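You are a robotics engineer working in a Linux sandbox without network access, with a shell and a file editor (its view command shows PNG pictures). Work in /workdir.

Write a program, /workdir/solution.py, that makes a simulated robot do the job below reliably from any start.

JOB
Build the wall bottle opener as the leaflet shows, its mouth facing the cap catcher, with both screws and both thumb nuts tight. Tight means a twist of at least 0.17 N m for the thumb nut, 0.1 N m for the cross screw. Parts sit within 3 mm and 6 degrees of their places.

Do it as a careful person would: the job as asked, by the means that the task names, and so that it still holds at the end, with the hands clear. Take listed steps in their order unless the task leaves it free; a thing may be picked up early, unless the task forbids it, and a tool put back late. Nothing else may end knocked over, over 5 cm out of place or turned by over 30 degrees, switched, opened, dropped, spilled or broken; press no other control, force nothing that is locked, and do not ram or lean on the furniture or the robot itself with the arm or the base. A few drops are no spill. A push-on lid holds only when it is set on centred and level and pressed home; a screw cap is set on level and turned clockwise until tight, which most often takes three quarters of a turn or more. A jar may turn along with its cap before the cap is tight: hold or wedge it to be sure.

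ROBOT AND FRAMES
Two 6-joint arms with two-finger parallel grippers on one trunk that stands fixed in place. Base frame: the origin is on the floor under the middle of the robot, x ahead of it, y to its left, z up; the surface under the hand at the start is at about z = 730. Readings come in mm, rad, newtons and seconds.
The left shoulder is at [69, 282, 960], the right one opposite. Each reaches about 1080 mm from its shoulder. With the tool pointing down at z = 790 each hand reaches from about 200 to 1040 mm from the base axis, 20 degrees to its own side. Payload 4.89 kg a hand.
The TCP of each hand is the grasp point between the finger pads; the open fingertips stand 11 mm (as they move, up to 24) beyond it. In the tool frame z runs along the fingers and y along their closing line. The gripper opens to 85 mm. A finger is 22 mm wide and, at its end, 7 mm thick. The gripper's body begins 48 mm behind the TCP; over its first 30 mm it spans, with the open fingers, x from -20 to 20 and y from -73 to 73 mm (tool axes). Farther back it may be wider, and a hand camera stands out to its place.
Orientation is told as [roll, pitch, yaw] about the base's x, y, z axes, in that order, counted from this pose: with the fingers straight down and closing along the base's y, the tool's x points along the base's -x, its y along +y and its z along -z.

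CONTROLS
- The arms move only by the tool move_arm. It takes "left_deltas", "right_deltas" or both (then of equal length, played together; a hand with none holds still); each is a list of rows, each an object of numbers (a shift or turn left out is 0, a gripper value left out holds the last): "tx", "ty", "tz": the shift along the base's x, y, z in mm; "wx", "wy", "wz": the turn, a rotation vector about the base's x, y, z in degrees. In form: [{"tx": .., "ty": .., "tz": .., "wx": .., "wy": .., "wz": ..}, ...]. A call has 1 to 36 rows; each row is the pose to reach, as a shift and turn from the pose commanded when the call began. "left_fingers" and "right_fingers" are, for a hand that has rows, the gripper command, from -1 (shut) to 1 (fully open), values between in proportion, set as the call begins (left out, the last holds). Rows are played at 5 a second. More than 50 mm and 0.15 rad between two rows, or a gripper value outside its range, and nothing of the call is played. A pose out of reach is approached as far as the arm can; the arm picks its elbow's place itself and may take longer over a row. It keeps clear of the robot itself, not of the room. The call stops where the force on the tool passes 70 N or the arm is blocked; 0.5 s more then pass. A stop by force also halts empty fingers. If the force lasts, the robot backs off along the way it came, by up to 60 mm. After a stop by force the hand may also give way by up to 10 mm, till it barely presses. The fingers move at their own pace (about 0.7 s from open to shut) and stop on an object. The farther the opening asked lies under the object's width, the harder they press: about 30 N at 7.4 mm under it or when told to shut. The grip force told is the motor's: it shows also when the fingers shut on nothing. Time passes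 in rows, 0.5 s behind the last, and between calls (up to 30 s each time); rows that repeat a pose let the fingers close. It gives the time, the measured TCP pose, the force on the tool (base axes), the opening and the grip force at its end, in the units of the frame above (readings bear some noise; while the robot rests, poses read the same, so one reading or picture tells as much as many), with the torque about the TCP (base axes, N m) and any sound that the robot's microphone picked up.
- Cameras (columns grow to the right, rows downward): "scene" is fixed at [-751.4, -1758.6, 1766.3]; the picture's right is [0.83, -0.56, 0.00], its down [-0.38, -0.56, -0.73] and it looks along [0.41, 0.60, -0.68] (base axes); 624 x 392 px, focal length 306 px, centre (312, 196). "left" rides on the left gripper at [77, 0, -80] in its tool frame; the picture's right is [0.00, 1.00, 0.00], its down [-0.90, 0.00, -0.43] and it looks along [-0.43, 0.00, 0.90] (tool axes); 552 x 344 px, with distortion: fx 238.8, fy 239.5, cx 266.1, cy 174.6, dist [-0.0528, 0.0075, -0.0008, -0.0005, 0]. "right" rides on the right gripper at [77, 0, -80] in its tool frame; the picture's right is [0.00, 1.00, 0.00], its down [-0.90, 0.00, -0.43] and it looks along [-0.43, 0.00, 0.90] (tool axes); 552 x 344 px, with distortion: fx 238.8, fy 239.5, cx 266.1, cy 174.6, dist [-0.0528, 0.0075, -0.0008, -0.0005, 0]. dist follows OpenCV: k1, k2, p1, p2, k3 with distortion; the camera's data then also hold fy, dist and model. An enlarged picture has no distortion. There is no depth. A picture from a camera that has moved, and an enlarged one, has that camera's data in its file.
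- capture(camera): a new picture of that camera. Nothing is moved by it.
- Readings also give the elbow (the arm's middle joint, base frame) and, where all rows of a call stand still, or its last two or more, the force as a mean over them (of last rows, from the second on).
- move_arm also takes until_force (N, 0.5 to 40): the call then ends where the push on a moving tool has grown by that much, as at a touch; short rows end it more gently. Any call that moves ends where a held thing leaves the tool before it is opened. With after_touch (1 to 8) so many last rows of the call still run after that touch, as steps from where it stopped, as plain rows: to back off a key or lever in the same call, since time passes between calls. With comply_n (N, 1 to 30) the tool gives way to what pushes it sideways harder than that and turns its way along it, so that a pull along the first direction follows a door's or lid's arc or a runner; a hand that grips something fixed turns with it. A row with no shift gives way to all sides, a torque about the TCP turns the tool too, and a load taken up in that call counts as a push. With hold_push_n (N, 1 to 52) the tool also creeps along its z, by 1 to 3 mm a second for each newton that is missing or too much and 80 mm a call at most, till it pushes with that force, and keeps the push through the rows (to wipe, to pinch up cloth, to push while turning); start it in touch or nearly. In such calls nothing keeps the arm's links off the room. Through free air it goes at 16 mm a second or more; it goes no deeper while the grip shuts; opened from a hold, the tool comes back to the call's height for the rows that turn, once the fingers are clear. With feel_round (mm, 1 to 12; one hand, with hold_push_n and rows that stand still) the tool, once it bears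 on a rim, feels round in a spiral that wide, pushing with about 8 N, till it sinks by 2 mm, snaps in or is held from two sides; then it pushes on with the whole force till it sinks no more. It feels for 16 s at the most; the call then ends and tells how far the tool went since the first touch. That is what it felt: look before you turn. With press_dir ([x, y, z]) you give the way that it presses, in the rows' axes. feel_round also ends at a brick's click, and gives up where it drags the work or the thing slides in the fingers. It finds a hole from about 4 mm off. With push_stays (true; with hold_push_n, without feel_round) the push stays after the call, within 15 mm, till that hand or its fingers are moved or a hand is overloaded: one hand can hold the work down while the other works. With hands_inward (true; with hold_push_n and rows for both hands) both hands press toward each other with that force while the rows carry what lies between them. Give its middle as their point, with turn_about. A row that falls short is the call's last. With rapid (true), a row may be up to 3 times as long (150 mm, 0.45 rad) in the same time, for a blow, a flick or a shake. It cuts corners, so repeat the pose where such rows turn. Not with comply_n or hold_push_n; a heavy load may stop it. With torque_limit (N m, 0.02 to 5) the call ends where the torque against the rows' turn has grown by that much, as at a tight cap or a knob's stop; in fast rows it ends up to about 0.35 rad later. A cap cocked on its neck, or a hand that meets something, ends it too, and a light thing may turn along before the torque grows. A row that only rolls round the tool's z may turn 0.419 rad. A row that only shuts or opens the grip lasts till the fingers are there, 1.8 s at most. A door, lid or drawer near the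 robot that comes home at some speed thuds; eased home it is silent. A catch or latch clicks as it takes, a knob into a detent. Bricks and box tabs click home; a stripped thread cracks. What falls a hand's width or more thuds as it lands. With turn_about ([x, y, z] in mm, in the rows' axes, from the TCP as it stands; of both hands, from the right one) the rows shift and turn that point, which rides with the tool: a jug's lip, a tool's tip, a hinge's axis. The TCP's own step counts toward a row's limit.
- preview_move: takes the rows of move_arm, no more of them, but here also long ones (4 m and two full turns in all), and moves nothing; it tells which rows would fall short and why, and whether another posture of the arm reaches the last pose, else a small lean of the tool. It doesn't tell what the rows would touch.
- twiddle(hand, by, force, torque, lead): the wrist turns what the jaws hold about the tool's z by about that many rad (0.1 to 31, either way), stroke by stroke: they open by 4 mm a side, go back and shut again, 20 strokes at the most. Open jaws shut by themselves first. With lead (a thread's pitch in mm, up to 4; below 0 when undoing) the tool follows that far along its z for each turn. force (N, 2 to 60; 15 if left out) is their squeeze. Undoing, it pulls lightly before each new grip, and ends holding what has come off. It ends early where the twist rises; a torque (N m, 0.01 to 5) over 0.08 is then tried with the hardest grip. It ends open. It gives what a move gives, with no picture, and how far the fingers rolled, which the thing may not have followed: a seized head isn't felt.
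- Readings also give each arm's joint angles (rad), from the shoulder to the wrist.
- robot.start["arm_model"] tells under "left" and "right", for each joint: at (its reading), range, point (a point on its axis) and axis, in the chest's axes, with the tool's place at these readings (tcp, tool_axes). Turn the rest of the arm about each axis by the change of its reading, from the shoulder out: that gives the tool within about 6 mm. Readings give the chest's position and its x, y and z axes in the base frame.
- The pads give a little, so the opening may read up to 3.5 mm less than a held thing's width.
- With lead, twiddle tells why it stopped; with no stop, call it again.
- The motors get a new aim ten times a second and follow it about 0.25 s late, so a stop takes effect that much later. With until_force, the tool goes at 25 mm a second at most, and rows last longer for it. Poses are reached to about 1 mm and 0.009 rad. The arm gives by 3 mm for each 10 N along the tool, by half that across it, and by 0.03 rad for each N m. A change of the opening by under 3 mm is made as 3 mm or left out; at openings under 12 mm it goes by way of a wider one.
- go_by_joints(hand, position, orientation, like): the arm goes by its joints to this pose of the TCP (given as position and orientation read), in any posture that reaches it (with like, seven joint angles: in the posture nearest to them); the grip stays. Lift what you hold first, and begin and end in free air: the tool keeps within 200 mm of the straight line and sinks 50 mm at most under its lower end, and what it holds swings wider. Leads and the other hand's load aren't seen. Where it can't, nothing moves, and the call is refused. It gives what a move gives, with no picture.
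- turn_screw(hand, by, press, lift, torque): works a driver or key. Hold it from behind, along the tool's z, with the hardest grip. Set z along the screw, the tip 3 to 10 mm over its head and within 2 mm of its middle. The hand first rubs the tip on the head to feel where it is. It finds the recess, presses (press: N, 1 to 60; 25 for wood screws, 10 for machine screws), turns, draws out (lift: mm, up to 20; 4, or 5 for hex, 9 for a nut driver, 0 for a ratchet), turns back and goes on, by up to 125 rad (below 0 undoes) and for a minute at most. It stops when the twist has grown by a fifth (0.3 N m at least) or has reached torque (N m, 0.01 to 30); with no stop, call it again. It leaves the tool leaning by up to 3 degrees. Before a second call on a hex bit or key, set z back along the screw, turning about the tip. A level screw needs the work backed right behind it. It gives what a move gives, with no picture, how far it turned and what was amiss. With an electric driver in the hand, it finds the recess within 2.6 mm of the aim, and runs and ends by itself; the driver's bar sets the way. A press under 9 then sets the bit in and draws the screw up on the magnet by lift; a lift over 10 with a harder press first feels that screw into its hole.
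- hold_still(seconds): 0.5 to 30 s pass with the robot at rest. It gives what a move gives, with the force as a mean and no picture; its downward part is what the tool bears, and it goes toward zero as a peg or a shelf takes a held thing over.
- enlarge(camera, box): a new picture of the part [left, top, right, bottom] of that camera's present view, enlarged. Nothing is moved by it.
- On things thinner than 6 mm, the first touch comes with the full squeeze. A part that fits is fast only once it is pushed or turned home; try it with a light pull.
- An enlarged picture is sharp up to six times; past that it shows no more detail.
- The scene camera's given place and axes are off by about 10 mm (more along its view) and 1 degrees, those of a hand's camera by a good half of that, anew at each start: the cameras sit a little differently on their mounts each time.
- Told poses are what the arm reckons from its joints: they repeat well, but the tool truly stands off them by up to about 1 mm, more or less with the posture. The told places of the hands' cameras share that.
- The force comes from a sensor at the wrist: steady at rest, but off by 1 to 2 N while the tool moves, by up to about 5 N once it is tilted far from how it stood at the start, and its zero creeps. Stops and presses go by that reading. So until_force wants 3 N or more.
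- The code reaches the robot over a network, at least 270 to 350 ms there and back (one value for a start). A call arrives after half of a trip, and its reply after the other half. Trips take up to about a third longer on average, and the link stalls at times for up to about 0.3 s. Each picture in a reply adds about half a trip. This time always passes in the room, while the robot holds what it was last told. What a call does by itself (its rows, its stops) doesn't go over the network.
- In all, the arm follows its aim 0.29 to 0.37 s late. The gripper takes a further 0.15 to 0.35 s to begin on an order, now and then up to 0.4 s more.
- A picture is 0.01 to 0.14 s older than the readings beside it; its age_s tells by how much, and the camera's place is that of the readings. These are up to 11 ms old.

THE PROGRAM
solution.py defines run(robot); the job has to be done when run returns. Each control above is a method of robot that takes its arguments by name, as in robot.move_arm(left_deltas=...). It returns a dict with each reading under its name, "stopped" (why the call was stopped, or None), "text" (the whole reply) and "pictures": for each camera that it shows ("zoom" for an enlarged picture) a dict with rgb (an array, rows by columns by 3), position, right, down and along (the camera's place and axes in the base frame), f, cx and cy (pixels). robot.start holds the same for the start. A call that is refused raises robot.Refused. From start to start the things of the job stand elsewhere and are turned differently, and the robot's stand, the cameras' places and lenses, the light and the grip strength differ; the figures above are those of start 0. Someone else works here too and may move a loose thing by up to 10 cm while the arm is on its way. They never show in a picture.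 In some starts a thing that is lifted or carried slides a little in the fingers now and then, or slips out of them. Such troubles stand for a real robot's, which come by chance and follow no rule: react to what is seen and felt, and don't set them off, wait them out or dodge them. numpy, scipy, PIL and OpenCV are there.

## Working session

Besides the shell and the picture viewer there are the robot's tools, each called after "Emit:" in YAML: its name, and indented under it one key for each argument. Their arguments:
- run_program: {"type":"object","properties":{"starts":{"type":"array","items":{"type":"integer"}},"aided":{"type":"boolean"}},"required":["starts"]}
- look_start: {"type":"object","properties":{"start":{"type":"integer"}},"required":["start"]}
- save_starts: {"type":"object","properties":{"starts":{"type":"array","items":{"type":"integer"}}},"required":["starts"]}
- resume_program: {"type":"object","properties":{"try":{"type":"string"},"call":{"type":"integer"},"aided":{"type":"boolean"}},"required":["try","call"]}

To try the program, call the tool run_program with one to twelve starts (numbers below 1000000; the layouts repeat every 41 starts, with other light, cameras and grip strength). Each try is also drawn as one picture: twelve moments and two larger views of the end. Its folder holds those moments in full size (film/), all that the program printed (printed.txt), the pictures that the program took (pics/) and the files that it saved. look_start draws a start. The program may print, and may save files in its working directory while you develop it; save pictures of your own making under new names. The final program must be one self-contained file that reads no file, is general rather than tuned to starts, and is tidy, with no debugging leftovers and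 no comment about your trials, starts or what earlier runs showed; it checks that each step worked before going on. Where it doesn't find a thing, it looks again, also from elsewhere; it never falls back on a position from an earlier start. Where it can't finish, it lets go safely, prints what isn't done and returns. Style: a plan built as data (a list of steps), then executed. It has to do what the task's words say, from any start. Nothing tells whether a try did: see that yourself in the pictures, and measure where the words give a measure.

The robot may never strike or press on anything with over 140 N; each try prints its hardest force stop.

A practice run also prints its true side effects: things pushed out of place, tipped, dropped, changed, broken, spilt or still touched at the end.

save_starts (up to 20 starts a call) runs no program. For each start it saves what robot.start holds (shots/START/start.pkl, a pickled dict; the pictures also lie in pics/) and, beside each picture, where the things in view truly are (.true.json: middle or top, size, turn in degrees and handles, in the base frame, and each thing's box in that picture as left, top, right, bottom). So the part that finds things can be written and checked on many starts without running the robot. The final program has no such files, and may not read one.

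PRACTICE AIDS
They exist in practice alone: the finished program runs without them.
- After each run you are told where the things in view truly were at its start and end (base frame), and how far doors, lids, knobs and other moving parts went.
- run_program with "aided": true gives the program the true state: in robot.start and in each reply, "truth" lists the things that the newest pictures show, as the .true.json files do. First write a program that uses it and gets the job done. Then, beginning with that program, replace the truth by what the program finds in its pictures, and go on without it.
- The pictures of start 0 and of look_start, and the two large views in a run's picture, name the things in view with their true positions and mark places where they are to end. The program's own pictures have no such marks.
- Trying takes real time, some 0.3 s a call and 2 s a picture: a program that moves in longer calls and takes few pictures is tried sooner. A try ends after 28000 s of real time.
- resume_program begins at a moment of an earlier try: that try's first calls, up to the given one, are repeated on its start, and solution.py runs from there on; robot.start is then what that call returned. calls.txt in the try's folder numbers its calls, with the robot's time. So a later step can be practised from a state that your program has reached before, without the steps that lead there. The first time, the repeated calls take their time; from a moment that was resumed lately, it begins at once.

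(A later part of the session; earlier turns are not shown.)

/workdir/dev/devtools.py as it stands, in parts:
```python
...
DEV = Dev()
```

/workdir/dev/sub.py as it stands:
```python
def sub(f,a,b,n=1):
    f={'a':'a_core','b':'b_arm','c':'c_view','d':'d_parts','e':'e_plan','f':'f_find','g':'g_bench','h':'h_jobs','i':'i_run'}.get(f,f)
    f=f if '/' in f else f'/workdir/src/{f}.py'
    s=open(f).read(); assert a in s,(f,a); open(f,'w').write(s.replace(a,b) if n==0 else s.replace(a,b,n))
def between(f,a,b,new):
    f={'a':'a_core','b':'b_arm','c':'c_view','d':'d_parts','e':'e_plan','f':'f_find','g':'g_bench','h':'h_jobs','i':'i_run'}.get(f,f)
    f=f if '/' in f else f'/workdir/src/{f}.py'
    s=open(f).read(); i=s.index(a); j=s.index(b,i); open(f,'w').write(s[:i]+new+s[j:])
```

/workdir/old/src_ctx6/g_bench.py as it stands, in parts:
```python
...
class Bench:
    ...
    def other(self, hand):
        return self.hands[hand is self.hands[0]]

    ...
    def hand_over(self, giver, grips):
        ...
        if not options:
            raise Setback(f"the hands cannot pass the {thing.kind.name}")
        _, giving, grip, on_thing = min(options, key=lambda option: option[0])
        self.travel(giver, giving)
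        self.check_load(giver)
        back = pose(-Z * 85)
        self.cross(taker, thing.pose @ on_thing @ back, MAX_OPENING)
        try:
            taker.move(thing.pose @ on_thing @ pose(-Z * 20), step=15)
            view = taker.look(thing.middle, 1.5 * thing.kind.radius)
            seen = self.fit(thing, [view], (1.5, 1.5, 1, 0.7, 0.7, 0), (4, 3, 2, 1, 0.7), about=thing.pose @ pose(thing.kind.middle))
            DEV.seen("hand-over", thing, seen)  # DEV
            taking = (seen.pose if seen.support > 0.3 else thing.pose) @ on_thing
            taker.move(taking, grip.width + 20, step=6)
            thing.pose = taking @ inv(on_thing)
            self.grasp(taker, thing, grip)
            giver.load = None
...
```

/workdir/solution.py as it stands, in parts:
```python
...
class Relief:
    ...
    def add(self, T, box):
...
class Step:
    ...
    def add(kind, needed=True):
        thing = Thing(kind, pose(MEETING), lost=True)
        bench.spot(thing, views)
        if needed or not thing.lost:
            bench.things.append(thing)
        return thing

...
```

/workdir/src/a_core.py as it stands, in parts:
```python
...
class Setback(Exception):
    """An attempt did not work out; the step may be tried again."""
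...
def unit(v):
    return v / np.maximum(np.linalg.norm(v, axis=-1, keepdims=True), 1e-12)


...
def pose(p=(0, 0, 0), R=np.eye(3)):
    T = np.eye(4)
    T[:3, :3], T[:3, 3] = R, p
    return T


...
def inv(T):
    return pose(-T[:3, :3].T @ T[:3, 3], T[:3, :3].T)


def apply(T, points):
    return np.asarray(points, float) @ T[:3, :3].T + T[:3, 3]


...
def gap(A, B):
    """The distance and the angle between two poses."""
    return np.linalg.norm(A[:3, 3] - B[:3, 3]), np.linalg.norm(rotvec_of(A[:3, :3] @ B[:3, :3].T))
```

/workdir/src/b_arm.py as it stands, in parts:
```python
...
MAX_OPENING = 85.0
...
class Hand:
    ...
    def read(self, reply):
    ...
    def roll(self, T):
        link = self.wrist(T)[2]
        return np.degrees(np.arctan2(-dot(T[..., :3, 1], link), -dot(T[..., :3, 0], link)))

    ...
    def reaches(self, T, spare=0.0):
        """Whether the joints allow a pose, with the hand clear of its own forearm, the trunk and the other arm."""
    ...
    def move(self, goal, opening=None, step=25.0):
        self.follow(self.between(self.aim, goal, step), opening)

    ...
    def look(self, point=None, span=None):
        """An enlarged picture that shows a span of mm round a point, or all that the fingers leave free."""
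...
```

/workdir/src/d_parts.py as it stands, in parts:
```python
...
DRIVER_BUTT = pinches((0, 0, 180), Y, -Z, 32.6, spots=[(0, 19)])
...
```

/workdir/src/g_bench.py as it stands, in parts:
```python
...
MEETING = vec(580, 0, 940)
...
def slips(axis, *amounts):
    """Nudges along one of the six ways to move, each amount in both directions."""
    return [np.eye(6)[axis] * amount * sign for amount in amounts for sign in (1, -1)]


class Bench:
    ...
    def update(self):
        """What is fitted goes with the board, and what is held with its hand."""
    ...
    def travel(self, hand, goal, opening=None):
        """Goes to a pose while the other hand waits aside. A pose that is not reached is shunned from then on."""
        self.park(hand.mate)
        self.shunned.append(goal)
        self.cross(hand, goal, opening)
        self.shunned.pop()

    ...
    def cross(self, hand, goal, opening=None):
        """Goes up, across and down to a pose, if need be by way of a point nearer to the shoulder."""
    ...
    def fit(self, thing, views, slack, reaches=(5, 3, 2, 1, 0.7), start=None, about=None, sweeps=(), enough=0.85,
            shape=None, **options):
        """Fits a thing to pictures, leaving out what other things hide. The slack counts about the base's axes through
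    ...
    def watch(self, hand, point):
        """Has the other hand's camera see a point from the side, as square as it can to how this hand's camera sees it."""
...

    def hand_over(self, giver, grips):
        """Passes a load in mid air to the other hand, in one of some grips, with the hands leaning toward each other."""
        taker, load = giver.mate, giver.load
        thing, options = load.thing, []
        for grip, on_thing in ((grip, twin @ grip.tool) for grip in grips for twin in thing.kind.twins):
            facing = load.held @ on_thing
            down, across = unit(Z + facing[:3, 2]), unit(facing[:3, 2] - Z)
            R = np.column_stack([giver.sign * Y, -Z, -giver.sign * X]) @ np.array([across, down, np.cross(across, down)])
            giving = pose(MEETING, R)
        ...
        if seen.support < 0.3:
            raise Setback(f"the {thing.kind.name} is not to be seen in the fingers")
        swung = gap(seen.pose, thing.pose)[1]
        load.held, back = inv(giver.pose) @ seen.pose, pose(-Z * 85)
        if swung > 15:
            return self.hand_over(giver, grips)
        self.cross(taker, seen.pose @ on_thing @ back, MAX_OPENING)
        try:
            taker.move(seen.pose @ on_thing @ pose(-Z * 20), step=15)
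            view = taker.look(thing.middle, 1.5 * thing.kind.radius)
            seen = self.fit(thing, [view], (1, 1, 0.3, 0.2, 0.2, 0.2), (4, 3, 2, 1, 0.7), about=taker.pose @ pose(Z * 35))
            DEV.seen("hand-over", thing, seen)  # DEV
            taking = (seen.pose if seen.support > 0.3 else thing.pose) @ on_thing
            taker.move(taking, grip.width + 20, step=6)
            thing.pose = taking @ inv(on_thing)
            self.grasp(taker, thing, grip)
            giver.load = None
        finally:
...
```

```bash
cd /workdir && cat src/d_parts.py
```

```text
# ---------------------------------------------------------------------------------------------------------------------
# The parts. Each has its origin in the middle of its foot as it stands when fitted.
# ---------------------------------------------------------------------------------------------------------------------

BOARD_TOP, POCKET_FLOOR, GROOVE_FLOOR, NOTCH_FLOOR, SLAT_TOP, STUD_TOP = 20.0, 17.0, 14.0, 64.0, 76.0, 82.0
POCKET_X, SCREW_Y, SIDE_X, SIDE_Y, BOTTOM_X, STUDS_X = -75.0, 31.0, 92.0, 52.0, 130.0, (66.0, 118.0)
FLANGE, HOOD_Y = 4.0, 21.0
HOOD = [(-23, 4), (-16.5, 22), (-5.5, 28.5), (8, 32), (22, 30), (22, 4)]


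def both(half):
    return -half, half


def board_shape():
    shape = Shape()
    shape.solid(both(150), both(65), (0, BOARD_TOP), foot=False)
    shape.rim((POCKET_X - 26.6, POCKET_X + 26.6), both(40.6), BOARD_TOP)
    for s in (-1, 1):
        shape.line((39.6, 57.4 * s, BOARD_TOP), (144.4, 57.4 * s, BOARD_TOP))
        shape.line((39.6, 46.6 * s, BOARD_TOP), (124, 46.6 * s, BOARD_TOP))
        shape.line((39.6, 46.6 * s, BOARD_TOP), (39.6, 57.4 * s, BOARD_TOP))
        shape.line((BOTTOM_X + 5.4 * s, -46, BOARD_TOP), (BOTTOM_X + 5.4 * s, 46, BOARD_TOP))
        shape.ring(vec(POCKET_X, SCREW_Y * s, POCKET_FLOOR), 2.5, 12)
    for radius in (4.5, 8):
        shape.ring(vec(-131, 0, BOARD_TOP), radius)
    return shape


def opener_shape():
    shape = Shape()
    shape.solid(both(26), both(40), (0, FLANGE))
    shape.boxes += [block((-16, 21.5), both(HOOD_Y - 0.3), (3, 21)), block((-5, 21.5), both(HOOD_Y - 0.3), (3, 28))]
    faces = [unit(vec(a[1] - b[1], 0, b[0] - a[0])) for a, b in zip(HOOD, HOOD[1:])]
    for s in (-1, 1):
        shape.ring(vec(0, SCREW_Y * s, FLANGE), 3.4, 14)
        for a, b, face in zip(HOOD, HOOD[1:], faces):
            shape.line((a[0], HOOD_Y * s, a[1]), (b[0], HOOD_Y * s, b[1]), Y * s, face, inset=0.5)
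        shape.line((-23, HOOD_Y * s, FLANGE), (22, HOOD_Y * s, FLANGE), Y * s, Y * s)
        shape.line((22, 17 * s, FLANGE), (22, 17 * s, 21.5), X, X)
    shape.line((22, -HOOD_Y, 30), (22, HOOD_Y, 30), X, Z)
    shape.line((22, -17, 21.5), (22, 17, 21.5), X, X)
    return shape


def side_shape():
    shape = Shape(bevel=0.6)
    shape.boxes.append(block(both(4.8), both(51.8), (0.2, 49.8)))
    outline = [(-52, 0), (-52, 56), (-43.5, 56), (-43.5, 50), (-8.5, 50), (-8.5, 56), (8.5, 56), (8.5, 50), (43.5, 50),
               (43.5, 56), (52, 56), (52, 0), (-52, 0)]
    faces = [unit(vec(0, a[1] - b[1], b[0] - a[0])) for a, b in zip(outline, outline[1:])]
    for a, b, face, next_face in zip(outline, outline[1:], faces, faces[1:] + faces[:1]):
        shape.line((-5, *b), (5, *b), face, next_face, spacing=1.5)
        for s in (-1, 1):
            shape.line((5 * s, *a), (5 * s, *b), X * s, face)
    return shape


def plain_shape(x, y, z, hole=None):
    shape = Shape(bevel=0.6)
    shape.solid(both(x / 2), both(y / 2), (0, z))
    if hole:
        shape.ring(Z * z, hole / 2)
        shape.ring(Z * 0, hole / 2, face=-Z)
    return shape


def leaflet_shape():
    shape = Shape()
    shape.line((0, -210, 0), (0, 210, 0), spacing=4)
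    for y in both(210):
        shape.line((0, y, 0), apply(LEAFLET_LEAN, (0, y, 120)), spacing=4)
    return shape


LEAFLET_LEAN = pose(R=turn(Y * 20))
SCREW_SHAPE = Round([(0, 0), (2.1, 0), (2.8, 1.4), (2.8, 10.7), (5.45, 10.7), (5.45, 13.7), (3.8, 15.2), (0, 15.2)],
                    spacing=0.5)
NUT_SHAPE = Round([(0, 0), (6.5, 0), (6.5, 5), (12.3, 5), (12.3, 14.5), (11.5, 15), (0, 15)],
                  [(3.3, 15, (0, 1)), (3.3, 0, (0, -1))])
DRIVER_SHAPE = Round([(0, 0), (0.8, 0), (2.8, 2.6), (2.9, 98), (8, 98), (12.4, 103), (12.5, 123), (15.6, 140), (16.3, 190),
                      (14.5, 198), (10, 202), (4, 204), (0, 204)],
                     [(2.9, 15, (1, 0)), (12.5, 123, (1, 0)), (16.3, 187, (1, 0))], spacing=1.5)
SHAFT_SHAPE = Round([(0, 0), (0.8, 0), (2.8, 2.6), (2.9, 65)], [(2.9, 15, (1, 0))])


@dataclass(eq=False)
class Grip:
    """The tool's pose in a thing's frame, the width that it pinches, and whether the thing can be fitted in this grip."""
    tool: np.ndarray
    width: float
    cost: float
    final: bool


def pinches(point, closing, approach, width, leans=(0,), spots=((0, 8),), cost=0.0, final=True):
    """Grips on a point, leaned about the closing line. A spot is where the point lies on the pads: how far toward
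    their leading edge, and how far behind their tip."""
    grips = []
    for lean, (across, depth), flip in itertools.product(leans, spots, (1, -1)):
        z = turn(closing * lean) @ approach
        R = np.column_stack([np.cross(flip * closing, z), flip * closing, z])
        spot = vec(-across * flip * (np.sign(lean) or 1), 0, fingertip(width) - depth)
        grips.append(Grip(pose(vec(*point) - R @ spot, R), width, cost + abs(across) / 20, final))
    return grips


def all_round(size, closing, approach, cost):
    """Grips across a board of this size from every side, none so deep that the board would meet the palm."""
    grips = []
    for angle in np.arange(0, 360, 22.5):
        way = turn(closing * angle) @ approach
        point = Z * size[2] / 2 - way * max(np.abs(way) @ size / 2 - 25, 0)
        grips += pinches(point, closing, way, closing @ size, spots=[(0, 8)], cost=cost, final=False)
    return grips


def by_the_edges(size, closing, face, offsets, cost):
    """Grips across a board that lies on either face, on the lower corners of the pads."""
    return [grip for way in (face, -face) for offset in offsets
            for grip in pinches(Z * size[2] / 2 + Y * offset + way * (face @ size / 2 - 3.5), closing, -way, closing @ size,
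                                LEANS, [(6, 3.5)], cost + abs(offset) / 50, final=False)]


def half_turns(middle, *axes):
    return [np.eye(4)] + [pose(middle) @ pose(R=turn(180 * axis)) @ pose(-middle) for axis in axes]


def disc(radius, z):
    """Boxes that together make up a disc."""
    return [(flat(0, 0, 0, yaw), block(both(radius), both(0.42 * radius), z)) for yaw in (0, 45, 90, 135)]


def skin(box, spacing):
    """Points all over a box."""
    axes = [np.linspace(a, b, int(np.ceil((b - a) / spacing)) + 1) for a, b in box.T]
    points = np.array(list(itertools.product(*axes)))
    return points[np.any((points == box[0]) | (points == box[1]), axis=1)]


def upright(*boxes):
    return [(np.eye(4), box) for box in boxes]


@dataclass
class Coat:
    """Patches of surface in one material: their middles, and their normals scaled by their areas."""
    material: str
    points: np.ndarray
    areas: np.ndarray


def box_coat(material, bulk, spacing):
    points, areas = [], []
    for (T, box), axis, end in itertools.product(bulk, range(3), (0, 1)):
        counts = np.where(np.arange(3) == axis, 1, np.maximum(np.round((box[1] - box[0]) / spacing), 2)).astype(int)
        size = np.where(np.arange(3) == axis, 1, (box[1] - box[0]) / counts)
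        patches = box[0] + (np.array(list(np.ndindex(*counts))) + 0.5) * size
        patches[:, axis] = box[end, axis]
        points.append(apply(T, patches))
        areas.append(np.tile(T[:3, axis] * (2 * end - 1) * size.prod(), (len(patches), 1)))
    points, areas = np.concatenate(points), np.concatenate(areas)
    outside = np.ones(len(points), bool)
    for T, box in bulk:
        probes = apply(inv(T), points + 0.1 * unit(areas))
        outside &= np.any((probes < box[0]) | (probes > box[1]), axis=1)
    return Coat(material, points[outside], areas[outside])


def round_coat(material, shape, spacing, *heights):
    points, areas = [], []
    for a, b, (out, up) in zip(shape.outline, shape.outline[1:], shape.normals):
        rings = int(np.ceil(np.linalg.norm(b - a) / spacing))
        for radius, z in a + np.outer((np.arange(rings) + 0.5) / rings, b - a):
            count = max(4, int(2 * np.pi * radius / spacing))
            for spoke in map(along, np.arange(count) * 360 / count):
                if not heights or any(low <= z <= high for low, high in heights):
                    points.append(radius * spoke + z * Z)
                    areas.append((out * spoke + up * Z) * 2 * np.pi * radius / count * np.linalg.norm(b - a) / rings)
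    return Coat(material, np.array(points), np.array(areas))


@dataclass(eq=False)
class Kind:
    """Bulk is a list of (pose, box). Coats are what it shows of which material; one material's name stands for all of
    its bulk. Twins are the poses in which it is the same. Rests are the tilts, as rotation vectors, in which it can lie,
    and topples are tilts from which it drops into the first rest."""
    name: str
    shape: object
    bulk: list
    coats: object = ()
    grips: list = field(default_factory=list)
    twins: list = field(default_factory=lambda: [np.eye(4)])
    rests: list = field(default_factory=lambda: [Z * 0])
    topples: list = field(default_factory=list)

    def __post_init__(self):
        self.corners = np.concatenate([apply(T, corners_of(box)) for T, box in self.bulk])
        self.middle = (self.corners.min(0) + self.corners.max(0)) / 2
        self.radius = np.linalg.norm(self.corners - self.middle, axis=1).max()
        self.turned = isinstance(self.shape, Round)
        self.unfit = np.array([0 if grip.final else np.inf for grip in self.grips])
        self.skin = np.concatenate([apply(T, skin(box, 9)) for T, box in self.bulk])
        if isinstance(self.coats, str):
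            self.coats = [box_coat(self.coats, self.bulk, self.radius / 6)]

    def spins(self, tilt):
        """Whether it looks the same from every side when it lies at this tilt."""
        return self.turned and abs(turn(tilt)[2, 2]) > 0.99

    def lowest(self, R):
        """How far above its origin its lowest point is, with these axes."""
        if self.turned:
            return (self.shape.outline @ vec(-np.hypot(*R[2, :2]), R[2, 2])).min()
        return (self.corners @ R[2]).min()

    def lying(self, R, x, y, floor=TABLE):
        """Its pose with these axes, its middle over a point and its lowest point on the floor."""
        return pose((*(vec(x, y) - R[:2] @ self.middle), floor - self.lowest(R)), R)


SPINS = [flat(0, 0, 0, yaw) for yaw in range(0, 360, 15)]
LEANS = (0, -15, 15, -30, 30, -45, 45)
SCREW_SHANK, SCREW_HEAD, SCREW_LENGTH, SCREW_TILT = 10.7, 12.2, 15.2, 74.5
RACK_FLOOR, RACK_PITCH = 8.0, 48.0
SIDE_SIZE, BOTTOM_SIZE, SLAT_SIZE = vec(10, 104, 56), vec(10, 93, 49), vec(34, 122, 12)

BOARD = Kind("backboard", board_shape(), upright(
    block(both(150), both(65), (0, BOARD_TOP)), *[block((x - 3, x + 3), both(3), (0, STUD_TOP)) for x in STUDS_X]),
    [box_coat("oak", upright(block(both(150), both(65), (0, BOARD_TOP))), 18)])
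OPENER = Kind("opener", opener_shape(),
              upright(block(both(26), both(40), (0, FLANGE)), block((-23, 22), both(HOOD_Y), (0, 22)),
                      block((-11, 22), both(HOOD_Y), (0, 32))), "red",
              pinches((4, 0, 20), Y, -Z, 2 * HOOD_Y, LEANS, [(0, 9)])
              + pinches((0, 0, 3), X, -Z, 52, LEANS[1:], [(8.5, 1)], cost=2, final=False)
              + pinches((0, 0, 2), X, -Z, 52, range(90, 271, 15), [(0, 8)], cost=2, final=False)
              + pinches((6, 0, 20), Y, -Z, 2 * HOOD_Y, (-60, -75, 60, 75), [(0, 6)], cost=1, final=False),
              rests=[Y * 0, X * 127, X * -127, Y * 180, Y * 98], topples=[X * 60, X * -60])
SIDE = Kind("side panel", side_shape(),
            upright(block(both(5), both(52), (0, 50)),
                    *[block(both(5), y, (0, 56)) for y in ((-52, -43.5), both(8.5), (43.5, 52))]), "maple",
            pinches((0, 0, 35), X, -Z, 10, LEANS[:3], [(0, 12)]) + pinches((0, 0, 41), X, -Z, 10, LEANS, [(0, 11)], cost=0.4)
            + all_round(SIDE_SIZE, X, -Z, 1) + by_the_edges(SIDE_SIZE, Z, X, [0], 0)
            + by_the_edges(vec(10, 104, 50), Z, X, [-26, 26], 0.5),
            half_turns(Z * 28, Z), [Y * 0, Y * 90, X * 90])
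BOTTOM = Kind("bottom panel", plain_shape(*BOTTOM_SIZE), upright(block(both(5), both(46.5), (0, 49))), "maple",
              [grip for y in (-28, 28) for grip in pinches((0, y, 35), X, -Z, 10, LEANS, [(0, 11)])]
              + all_round(BOTTOM_SIZE, X, -Z, 1) + by_the_edges(BOTTOM_SIZE, Z, X, [0, -25, 25], 0),
              half_turns(Z * 24.5, X, Y, Z), [Y * 0, Y * 90, X * 90])
SLAT = Kind("slat", plain_shape(*SLAT_SIZE, hole=7), upright(block(both(17), both(61), (0, 12))), "redwood",
            [grip for y in (0, -30, 30) for grip in pinches((0, y, 9), X, -Z, 34, spots=[(0, 3.5)], cost=abs(y) / 30)]
            + by_the_edges(SLAT_SIZE, X, Z, [0, -25, 25, -48, 48], 0.5) + all_round(SLAT_SIZE, Z, X, 1),
            half_turns(Z * 6, X, Y, Z), [Y * 0, Y * 90, X * 90])
SCREW = Kind("screw", SCREW_SHAPE, disc(3, (0, 11)) + disc(5.45, (SCREW_SHANK, SCREW_LENGTH)), [round_coat("steel", SCREW_SHAPE, 2)],
             pinches((0, 0, SCREW_HEAD), Y, -Z, 10.9, (14,), [(-7.2, 2.8)])
             + pinches((0, 0, SCREW_HEAD), Y, -Z, 10.9, (SCREW_TILT,), [(0, 4.3)], final=False)
             + pinches((0, 0, SCREW_HEAD), Y, -Z, 10.9, (30, 45, 60), [(-7.5, 3)], final=False)
             + pinches((0, 0, SCREW_HEAD), Y, -Z, 10.9, (90, 105, 118), [(7.5, 3)], final=False)
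             + pinches((0, 0, SCREW_HEAD + 0.6), Y, -Z, 10.9, (135, 150), [(9, 1.2)], cost=1, final=False)
             + pinches((0, 0, 2.8), Y, -Z, 5.6, (120, 135, 150, 180), [(6, 3)], cost=1, final=False)
             + pinches((0, 0, 7.8), turn(Y * -SCREW_TILT) @ X, turn(Y * -SCREW_TILT) @ -Z, 15.7, LEANS, [(7.5, 2)], 2, False),
             SPINS, [Y * SCREW_TILT, Y * 180])
NUT = Kind("thumb nut", NUT_SHAPE, disc(6.5, (0, 5)) + disc(12.5, (5, 15)), [round_coat("brass", NUT_SHAPE, 4)],
           pinches((0, 0, 10), Y, -Z, 25, spots=[(0, 5)])
           + pinches((0, 0, 10), Y, -Z, 25, range(15, 181, 15), [(0, 4), (-7, 3), (7, 3)], cost=0.3, final=False)
           + pinches((0, 0, 7), Y, -Z, 25, range(105, 151, 15), [(-3, 2.5), (-7, 2.5)], cost=0.6, final=False)
           + [grip for skew in (-22, -11, 11, 22) for lean in (60, 75, 90, 105) for way in [turn(Y * lean) @ -Z]
              for grip in pinches((0, 0, 10), turn(way * skew) @ Y, way, 26, spots=[(0, 4), (-7, 3), (7, 3)],
                                  cost=2 + abs(skew) / 11, final=False)],
           SPINS, [Y * 0, Y * 90, Y * 180, Y * 41])
DRIVER_COLLAR = pinches((0, 0, 113), Y, -Z, 27, (90, 75, 105), [(0, 6)])
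DRIVER_BUTT = pinches((0, 0, 180), Y, -Z, 32.6, spots=[(0, 19)])
DRIVER = Kind("screwdriver", DRIVER_SHAPE, disc(3, (0, 98)) + disc(12.5, (98, 130)) + disc(16.3, (130, 204)),
              [round_coat("green", DRIVER_SHAPE, 8, (98, 123), (187, 204)),
               round_coat("black", DRIVER_SHAPE, 8, (0, 15), (123, 187)), round_coat("steel", DRIVER_SHAPE, 8, (15, 98))],
              DRIVER_COLLAR + pinches((0, 0, 113), Y, -Z, 27, (60, 120), [(0, 6)], final=False)
              + pinches((0, 0, 160), Y, -Z, 32.6, range(45, 136, 15), [(0, 8)], final=False), SPINS, [Y * 87.3])
RACK_BULK = upright(block(both(65.5), both(35), (0, RACK_FLOOR)),
                    *[block((a * s, b * s), both(35), (0, 26)) for a, b in ((5.5, 42.5), (53.5, 65.5)) for s in (-1, 1)])
RACK = Kind("panel rack", plain_shape(131, 70, 26), RACK_BULK,
            [box_coat("maple", upright(*[block((x - 5, x + 5), both(50), (38, 59)) for x in (-RACK_PITCH, 0, RACK_PITCH)]), 12)])
SCREW_BLOCK = Kind("screw block", plain_shape(90, 40, 22), upright(block(both(45), both(20), (0, 22))), "walnut")
NUT_BOARD = Kind("nut board", plain_shape(110, 50, 18),
                 upright(block(both(55), both(25), (0, 18)), block(both(30), both(3), (0, 26))), "walnut")
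LEAFLET = Kind("leaflet", leaflet_shape(),
               [(LEAFLET_LEAN, block((0, 6), both(212), (0, 295))), (pose(X * 196) @ inv(LEAFLET_LEAN), block((-6, 0), both(212), (0, 280)))],
               [box_coat("paper", [(LEAFLET_LEAN, block((0, 0.1), y, z)) for y, z in
                                   ((both(210), (0, 10)), ((-210, -200), (10, 80)), ((200, 210), (10, 80)))], 12),
                box_coat("table", upright(block((-16, -4), both(225), (0, 0.1))), 16)])
```

```bash
cd /workdir && cat dev/sub.py && python3 - <<'EOF'
exec(open('/workdir/dev/sub.py').read())
between('g','    def hand_over(self, giver, grips):','        try:\n            taker.move(seen.pose @ on_thing @ pose(-Z * 20)','''    def hold_out(self, giver, grips):
        """Holds a load out to the other hand, which looks at it from the side. Tells in which of some grips that hand is to
        take it, and the pose of its tool in the load's frame."""
        taker, load = giver.mate, giver.load
        thing, lengthwise = load.thing, 2 if load.grip in DRIVER_BUTT else 0
        for _ in range(3):
            options = []
            for grip, on_thing in ((grip, twin @ grip.tool) for grip in grips for twin in thing.kind.twins):
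                facing = load.held @ on_thing
                down, across = unit(Z + facing[:3, 2]), unit(facing[:3, 2] - Z)
                R = np.column_stack([giver.sign * Y, -Z, -giver.sign * X]) @ np.array([across, down, np.cross(across, down)])
                giving = pose(MEETING, R)
                taking = giving @ facing
                if giver.reaches(giving) and taker.reaches(taking) and abs(facing[2, 2]) < 0.35:
                    options.append((max(abs(giver.roll(giving)), abs(taker.roll(taking))), giving, grip, on_thing))
            if not options:
                break
            _, giving, grip, on_thing = min(options, key=lambda option: option[0])
            self.travel(giver, giving)
            self.watch(giver, apply(giving @ load.held, thing.kind.middle))
            seen = self.fit(thing, [taker.look(thing.middle, 2 * thing.kind.radius + 20)], (2, 1.5, 2, 0.7, 3, 0.7),
                            about=giver.pads, enough=0.6,
                            sweeps=[slips(4, 3, 6), slips(lengthwise, 5, 10, 15), slips(4, *range(4, 50, 4))])
            DEV.seen("side look", thing, seen)  # DEV
            if seen.support < 0.3:
                break
            swung, load.held = gap(seen.pose, thing.pose)[1], inv(giver.pose) @ seen.pose
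            if swung < 15:
                self.update()
                return grip, on_thing
        raise Setback(f"the hands cannot pass the {thing.kind.name}")

    def hand_over(self, giver, grips):
        """Passes a load in mid air to the other hand, in one of some grips, with the hands leaning toward each other."""
        taker, thing, back = giver.mate, giver.load.thing, pose(-Z * 85)
        grip, on_thing = self.hold_out(giver, grips)
        self.cross(taker, thing.pose @ on_thing @ back, MAX_OPENING)
''')
sub('g','taker.move(seen.pose @ on_thing @ pose(-Z * 20), step=15)','taker.move(thing.pose @ on_thing @ pose(-Z * 20), step=15)')
EOF
tail -40 src/g_bench.py; cat dev/build.sh; cat dev/devtools.py
```

```text
def sub(f,a,b,n=1):
    f={'a':'a_core','b':'b_arm','c':'c_view','d':'d_parts','e':'e_plan','f':'f_find','g':'g_bench','h':'h_jobs','i':'i_run'}.get(f,f)
    f=f if '/' in f else f'/workdir/src/{f}.py'
    s=open(f).read(); assert a in s,(f,a); open(f,'w').write(s.replace(a,b) if n==0 else s.replace(a,b,n))
def between(f,a,b,new):
    f={'a':'a_core','b':'b_arm','c':'c_view','d':'d_parts','e':'e_plan','f':'f_find','g':'g_bench','h':'h_jobs','i':'i_run'}.get(f,f)
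    f=f if '/' in f else f'/workdir/src/{f}.py'
    s=open(f).read(); i=s.index(a); j=s.index(b,i); open(f,'w').write(s[:i]+new+s[j:])
                if giver.reaches(giving) and taker.reaches(taking) and abs(facing[2, 2]) < 0.35:
                    options.append((max(abs(giver.roll(giving)), abs(taker.roll(taking))), giving, grip, on_thing))
            if not options:
                break
            _, giving, grip, on_thing = min(options, key=lambda option: option[0])
            self.travel(giver, giving)
            self.watch(giver, apply(giving @ load.held, thing.kind.middle))
            seen = self.fit(thing, [taker.look(thing.middle, 2 * thing.kind.radius + 20)], (2, 1.5, 2, 0.7, 3, 0.7),
                            about=giver.pads, enough=0.6,
                            sweeps=[slips(4, 3, 6), slips(lengthwise, 5, 10, 15), slips(4, *range(4, 50, 4))])
            DEV.seen("side look", thing, seen)  # DEV
            if seen.support < 0.3:
                break
            swung, load.held = gap(seen.pose, thing.pose)[1], inv(giver.pose) @ seen.pose
            if swung < 15:
                self.update()
                return grip, on_thing
        raise Setback(f"the hands cannot pass the {thing.kind.name}")

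    def hand_over(self, giver, grips):
        """Passes a load in mid air to the other hand, in one of some grips, with the hands leaning toward each other."""
        taker, thing, back = giver.mate, giver.load.thing, pose(-Z * 85)
        grip, on_thing = self.hold_out(giver, grips)
        self.cross(taker, thing.pose @ on_thing @ back, MAX_OPENING)
        try:
            taker.move(thing.pose @ on_thing @ pose(-Z * 20), step=15)
            view = taker.look(thing.middle, 1.5 * thing.kind.radius)
            seen = self.fit(thing, [view], (1, 1, 0.3, 0.2, 0.2, 0.2), (4, 3, 2, 1, 0.7), about=taker.pose @ pose(Z * 35))
            DEV.seen("hand-over", thing, seen)  # DEV
            taking = (seen.pose if seen.support > 0.3 else thing.pose) @ on_thing
            taker.move(taking, grip.width + 20, step=6)
            thing.pose = taking @ inv(on_thing)
            self.grasp(taker, thing, grip)
            giver.load = None
        finally:
            idle = taker if giver.load else giver
            idle.fingers(MAX_OPENING)
            idle.move(idle.aim @ back, step=20)
            self.park(idle)
        return taker
#!/bin/bash
cd /workdir; cat src/*.py dev/devtools.py "$@" > solution.py; python3 -m py_compile solution.py


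class Dev:
    """Development only."""
    NAMES = {'oak backboard': BOARD, 'cast opener': OPENER, 'notched catcher side': SIDE, 'catcher bottom': BOTTOM, 'front slat': SLAT, 'cross screw': SCREW,
             'thumb nut': NUT, 'cross screwdriver': DRIVER, 'panel rack': RACK, 'screw block': SCREW_BLOCK, 'nut board': NUT_BOARD, 'wall opener leaflet': LEAFLET}

    def __init__(self):
        import time
        np.set_printoptions(precision=2, suppress=True, linewidth=250)
        self.truth, self.latest, self.n, self.t, self.calls, self.lines = {}, [], 0, 0, 0, open('log.txt', 'w')
        self.data, self.clock = open('data.pkl', 'wb'), time.process_time

    def dump(self, **k):
        import pickle
        pickle.dump(k, self.data); self.data.flush()

    def log(self, *a):
        print(f'[{self.t:.0f}s v{self.n}]', *[round(float(v), 2) if isinstance(v, (float, np.floating)) else v for v in a], file=self.lines, flush=True)

    def call(self, hand, options, reply):
        self.t = reply['time']
        sound = [l for l in reply['text'].split('\n') if 'sound' in l or 'heard' in l or 'microphone' in l]
        if reply['stopped'] and ('until_force' not in options or 'left the tool' in reply['stopped']) or sound:
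            self.log('CALL', hand.side, {k: v for k, v in options.items() if 'deltas' not in k}, reply['stopped'], sound, 'at', hand.pose[:3, 3])

    def short(self, hand, path):
        T = path[-1]
        middle, ahead, link = hand.wrist(T)
        rows = [dict(zip(("tx", "ty", "tz", "wx", "wy", "wz"), map(float, np.r_[T[:3, 3] - hand.aim[:3, 3], rotvec_of(T[:3, :3] @ hand.aim[:3, :3].T)])))]
        self.log('SHORT', hand.side, 'goal', T[:3, 3], T[:3, 2], 'at', hand.pose[:3, 3], 'force', hand.force, 'wrist', middle, 'joints', np.array(hand.reply.get(hand.side + '_joint angles', [])),
                 hand.robot.preview_move(**{hand.side + '_deltas': rows})['text'][:200])

    def picture(self, hand, reply):
        self.note(reply)
        self.n += 1
        self.dump(what='view', n=self.n, pic={k: v for k, v in reply['pictures']['zoom'].items() if k != 'rgb'}, lens=hand.lens_error, opening=hand.opening,
                  side=hand.side, pose=hand.pose, offset=hand.offset, colour=hand.table_colour, truth=reply.get('truth'))

    def note(self, reply):
        self.latest = reply.get('truth') or []
        for t in self.latest:
            for k in [k for k in self.truth if k[0] == t['name'] and np.linalg.norm(np.subtract(k[1], t['centre'])) < 8]:
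                del self.truth[k]
            self.truth[t['name'], tuple(t['centre'])] = t

    def error(self, kind, T, pool=None):
        ts = [t for t in (self.latest if pool is None else pool) if self.NAMES.get(t['name']) is kind]
        if not ts:
            return ''
        m = apply(T, kind.middle)
        t = min(ts, key=lambda t: np.linalg.norm(m - t['centre']))
        yaw = heading_of(T[:3, 2]) + 180 if kind in (SCREW, DRIVER) else yaw_of(T)
        return f"err {np.round(m - t['centre'], 1)} yaw {wrap(yaw - t['yaw'], 360 if kind in (BOARD, OPENER, SCREW, DRIVER) else 180):.0f} tilt {angle_between(T[:3, 2], Z):.0f}/{t['tilt']}"

    def fit(self, thing, views, start, result):
        self.dump(what='fit', n=self.n, kind=thing.kind.name, pose=result.pose, start=start, support=result.support, count=result.count, views=len(views))

    def loaded(self, hand, seen, before):
        k = hand.load.thing.kind
        self.log('  load', k.name, 'support', seen.support, seen.count, 'slid', apply(hand.load.held, k.middle) - apply(before, k.middle),
                 rotvec_of(hand.load.held[:3, :3] @ before[:3, :3].T), self.error(k, seen.pose))
        self.dump(what='best', n=self.n, kind=k.name, pose=seen.pose)

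    def tip(self, hand, rough, seen):
        held = inv(hand.pose) @ seen.pose
        self.log('  tip support', rough.support, seen.support, 'held', held[:3, 3], 'rough', (inv(hand.pose) @ rough.pose)[:3, 3], 'was', hand.load.held[:3, 3])
        self.dump(what='best', n=self.n, kind=DRIVER.name, pose=seen.pose, was=hand.pose @ hand.load.held, pads=hand.pads)

    def seen(self, tag, thing, seen):
        self.log('  ' + tag, thing.kind.name, 'support', seen.support, seen.count, 'moved', apply(seen.pose, thing.kind.middle) - thing.middle, self.error(thing.kind, seen.pose))
        self.dump(what='best', n=self.n, kind=thing.kind.name, pose=seen.pose)

    def recognised(self, bench, thing, views, found, starts):
        best = max(found, key=lambda e: e[0])
        self.log('recognised', thing.kind.name, views[0].hand.side, 'support', best[1], 'fill', best[2], 'at', apply(best[3], thing.kind.middle).round(), self.error(thing.kind, best[3]),
                 'scores', np.array([f[0] for f in found]))
        self.dump(what='best', n=self.n, kind=thing.kind.name, pose=best[3])
        self.dump(what='state', n=self.n, index=bench.things.index(thing), rough=starts[0][0], things=[(t.kind.name, t.pose, t.place, t.lost) for t in bench.things])

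    def surveyed(self, bench):
        for t in bench.things:
            self.log('  survey', t.kind.name, 'LOST' * t.lost, t.middle.round(), self.error(t.kind, t.pose, list(self.truth.values())))
        self.dump(what='state', n=self.n, things=[(t.kind.name, t.pose, t.place, t.lost) for t in bench.things])

    def confirmed(self, bench, thing, seen, goals):
        k = thing.kind
        T = nearest_twin(k, seen.pose, goals[-1])
        self.log('confirm', k.name, 'support', seen.support, seen.count, 'off', apply(seen.pose, k.middle) - apply(T, k.middle), rotvec_of(seen.pose[:3, :3] @ T[:3, :3].T), self.error(k, seen.pose))
        self.dump(what='best', n=self.n, kind=k.name, pose=seen.pose)

    def said(self, reply):
        self.t = reply['time']
        skip = ('time', 'left_', 'right_', 'chest', 'truth', 'left joints', 'right joints', '- ', 'stopped')
        return repr(reply['stopped']) + ' | ' + ' '.join(l for l in reply['text'].split('\n') if not l.startswith(skip))[:300]

    def leg(self, thing, leg, blocker):
        if blocker:
            return self.log('leg', thing.kind.name, 'BLOCKED by', blocker.kind.name)
        if leg is None:
            return self.log('leg', thing.kind.name, 'NONE')
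        self.log('leg', thing.kind.name, leg.hand.side, 'grip', thing.kind.grips.index(leg.grip), 'last' if leg.stop is None else 'stop at %s' % leg.stop[:3, 3].round(),
                 'lean', round(angle_between(leg.tool[:3, 2], -Z)))

    def step(self, bench, step):
        self.log('STEP', step.text, 'cpu', round(self.clock()))

    def trouble(self, trouble, bug=False):
        import traceback
        where = ' < '.join(f'{f.name}:{f.lineno}' for f in traceback.extract_tb(trouble.__traceback__)[:0:-1])
        self.log('BUG' if bug else 'SETBACK', repr(trouble)[:300], where)
        if bug:
            print('BUG', repr(trouble)[:200], where)

    def end(self, bench):
        self.log('END', 'cpu', round(self.clock()))

    def things(self):
        out = []
        for t in self.truth.values():
            c, k = vec(*t['centre']), self.NAMES.get(t['name'])
            if k is LEAFLET:
                out.append(Thing(LEAFLET, flat(c[0] - 96.5, c[1], TABLE)))
            elif k:
                tilt = Y * t['tilt'] if k is NUT else k.rests[0]
                R = turn(Z * (t['yaw'] + 180 * (k in (SCREW, DRIVER)))) @ turn(tilt)
                T = k.lying(R, c[0], c[1], 738 if k in (SIDE, BOTTOM) else TABLE)
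                lift = c[2] - apply(T, k.middle)[2]
                out.append(Thing(k, shifted(T, Z * lift * (k in (NUT, SCREW) and lift > 4))))
        return out


DEV = Dev()
```

```bash
cd /workdir && dev/build.sh && cat > dev/names.py <<'EOF'
"""Poor man's pyflakes: undefined globals, unused top-level names, unused locals, attribute names that are never defined."""
import ast, sys, builtins, symtable, re
f = sys.argv[1] if len(sys.argv) > 1 else '/workdir/solution.py'
src = open(f).read(); top = symtable.symtable(src, f, 'exec')
defined = {s.get_name() for s in top.get_symbols() if s.is_assigned() or s.is_imported() or s.is_namespace()}
used = set()
def walk(t):
    for s in t.get_symbols():
        if s.is_referenced() and (s.is_global() or t is top):
            used.add(s.get_name())
            if s.get_name() not in defined and not hasattr(builtins, s.get_name()):
                print('undefined', s.get_name(), 'in', t.get_name(), t.get_lineno())
        if t.get_type() == 'function' and s.is_local() and not s.is_referenced() and not s.get_name().startswith(('_', '.')) and s.get_name() != 'self':
            def inner(t2):
                return any(s.get_name() in [x.get_name() for x in c.get_symbols() if x.is_free()] or inner(c) for c in t2.get_children())
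            if not inner(t): print('unused local', s.get_name(), 'in', t.get_name(), t.get_lineno())
    for c in t.get_children(): walk(c)
walk(top)
print('unused globals', sorted(defined - used))
tree = ast.parse(src)
methods = {n.name for c in ast.walk(tree) if isinstance(c, ast.ClassDef) for n in c.body if isinstance(n, ast.FunctionDef)}
attrs = {n.attr for n in ast.walk(tree) if isinstance(n, ast.Attribute) and isinstance(n.ctx, ast.Load)}
stored = {n.attr for n in ast.walk(tree) if isinstance(n, ast.Attribute) and isinstance(n.ctx, ast.Store)} | {n.target.id for c in ast.walk(tree) if isinstance(c, ast.ClassDef) for n in c.body if isinstance(n, ast.AnnAssign)}
print('unused methods', sorted(m for m in methods - attrs if not m.startswith('__')))
print('unread attrs', sorted(stored - attrs))
own = {n.attr for n in ast.walk(tree) if isinstance(n, ast.Attribute) and isinstance(n.value, ast.Name) and n.value.id in ('self', 'bench', 'hand', 'thing', 'kind', 'load', 'view', 'step', 'giver', 'taker', 'watcher', 'relief', 'seen', 'guess', 'grip', 'recess', 'leg')}
print('unknown attrs', sorted(own - methods - stored))
print('long lines', sum(len(l) > 120 for l in src.split('\n') if not l.endswith('# DEV')))
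EOF
python3 dev/names.py; cat dev/tsurvey.py | head -60
```

```text
unused local width in wiggle 234
unused local twist in wiggle 234
unused local face_a in line 440
unused local face_b in line 440
unused local centre in ring 446
unused local radius in ring 446
unused local face in ring 446
unused local spoke in edges 492
unused local shape in fit 548
unused local size in by_the_edges 706
unused local closing in by_the_edges 706
unused local offsets in by_the_edges 706
unused local cost in by_the_edges 706
unused local middle in half_turns 713
unused local radius in disc 717
unused local z in disc 717
unused local spacing in skin 722
unused local elbow_side in room 951
unused local relief in hold_costs 1005
unused local T in hold_costs 1005
unused local kind in hold_costs 1005
unused local options in hold_costs 1005
unused local seen in __init__ 1079
unused local doubt in __init__ 1079
unused local covered in __init__ 1079
unused local least in patches 1095
unused local inside in cover 1118
unused local probes in guesses 1156
unused local axis in slips 1219
unused local kind in all 1231
unused local without in standing 1253
unused local toward_base in cross 1290
unused local room in free_spots 1521
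unused local relief in stops 1532
unused local hardness in face 1613
unused local relief in face 1613
unused local grip in face 1613
unused local bench in goals 1790
unused local bench in panels_in 1830
unused local rack in panels_in 1830
unused local views in panels_in 1830
unused local odd in panels_in 1830
unused local T in panels_in 1830
unused local bench in driving_spare 1843
unused local text in pair 2205
unused local do in pair 2205
unused local done in pair 2205
unused local kind in pair 2205
unused local more in pair 2205
unused local named in pair 2205
unused local ahead in short 2290
unused local link in short 2290
unused local bench in confirmed 2349
unused local bench in step 2368
unused local bench in end 2378
unused globals ['FREE', 'LEVEL', 'SIDE_X', 'run']
unused methods []
unread attrs ['calls', 'known', 'squeeze']
unknown attrs ['NAMES']
long lines 88
"""tsurvey.py RUN... : replays the survey on saved pictures"""
__name__='x'
exec(open('/workdir/dev/planall.py').read())
for name in sys.argv[1:]:
    r=Run(name); things,st=r.things(20); rb=Rb(); rb.start=pickle.load(open('shots/0/start.pkl','rb')); b=Bench(rb)
    views=[r.view(n) for n in range(1,13)]; DEV.truth={}
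    for n in range(1,21): DEV.note(r.meta[n])
    b.overview=lambda:views
    def cal(hand,first):
        m=next(m for n,m in r.meta.items() if n>20 and m['side']==hand.side) if any(n>20 and m['side']==hand.side for n,m in r.meta.items()) else None
        for v in views:
            if m and v.hand.side==hand.side: v.hand.lens_error,v.hand.offset=m['lens'],m['offset']
        b.board.pose=things[0].pose
    b.calibrate=cal
    def sv(bench):
        for t in bench.things:
            e=DEV.error(t.kind,t.pose,list(DEV.truth.values()))
            print('  ',t.kind.name,'LOST'*t.lost,t.middle.round(),e)
    DEV.surveyed=sv
    print(name); survey(b,None)
```

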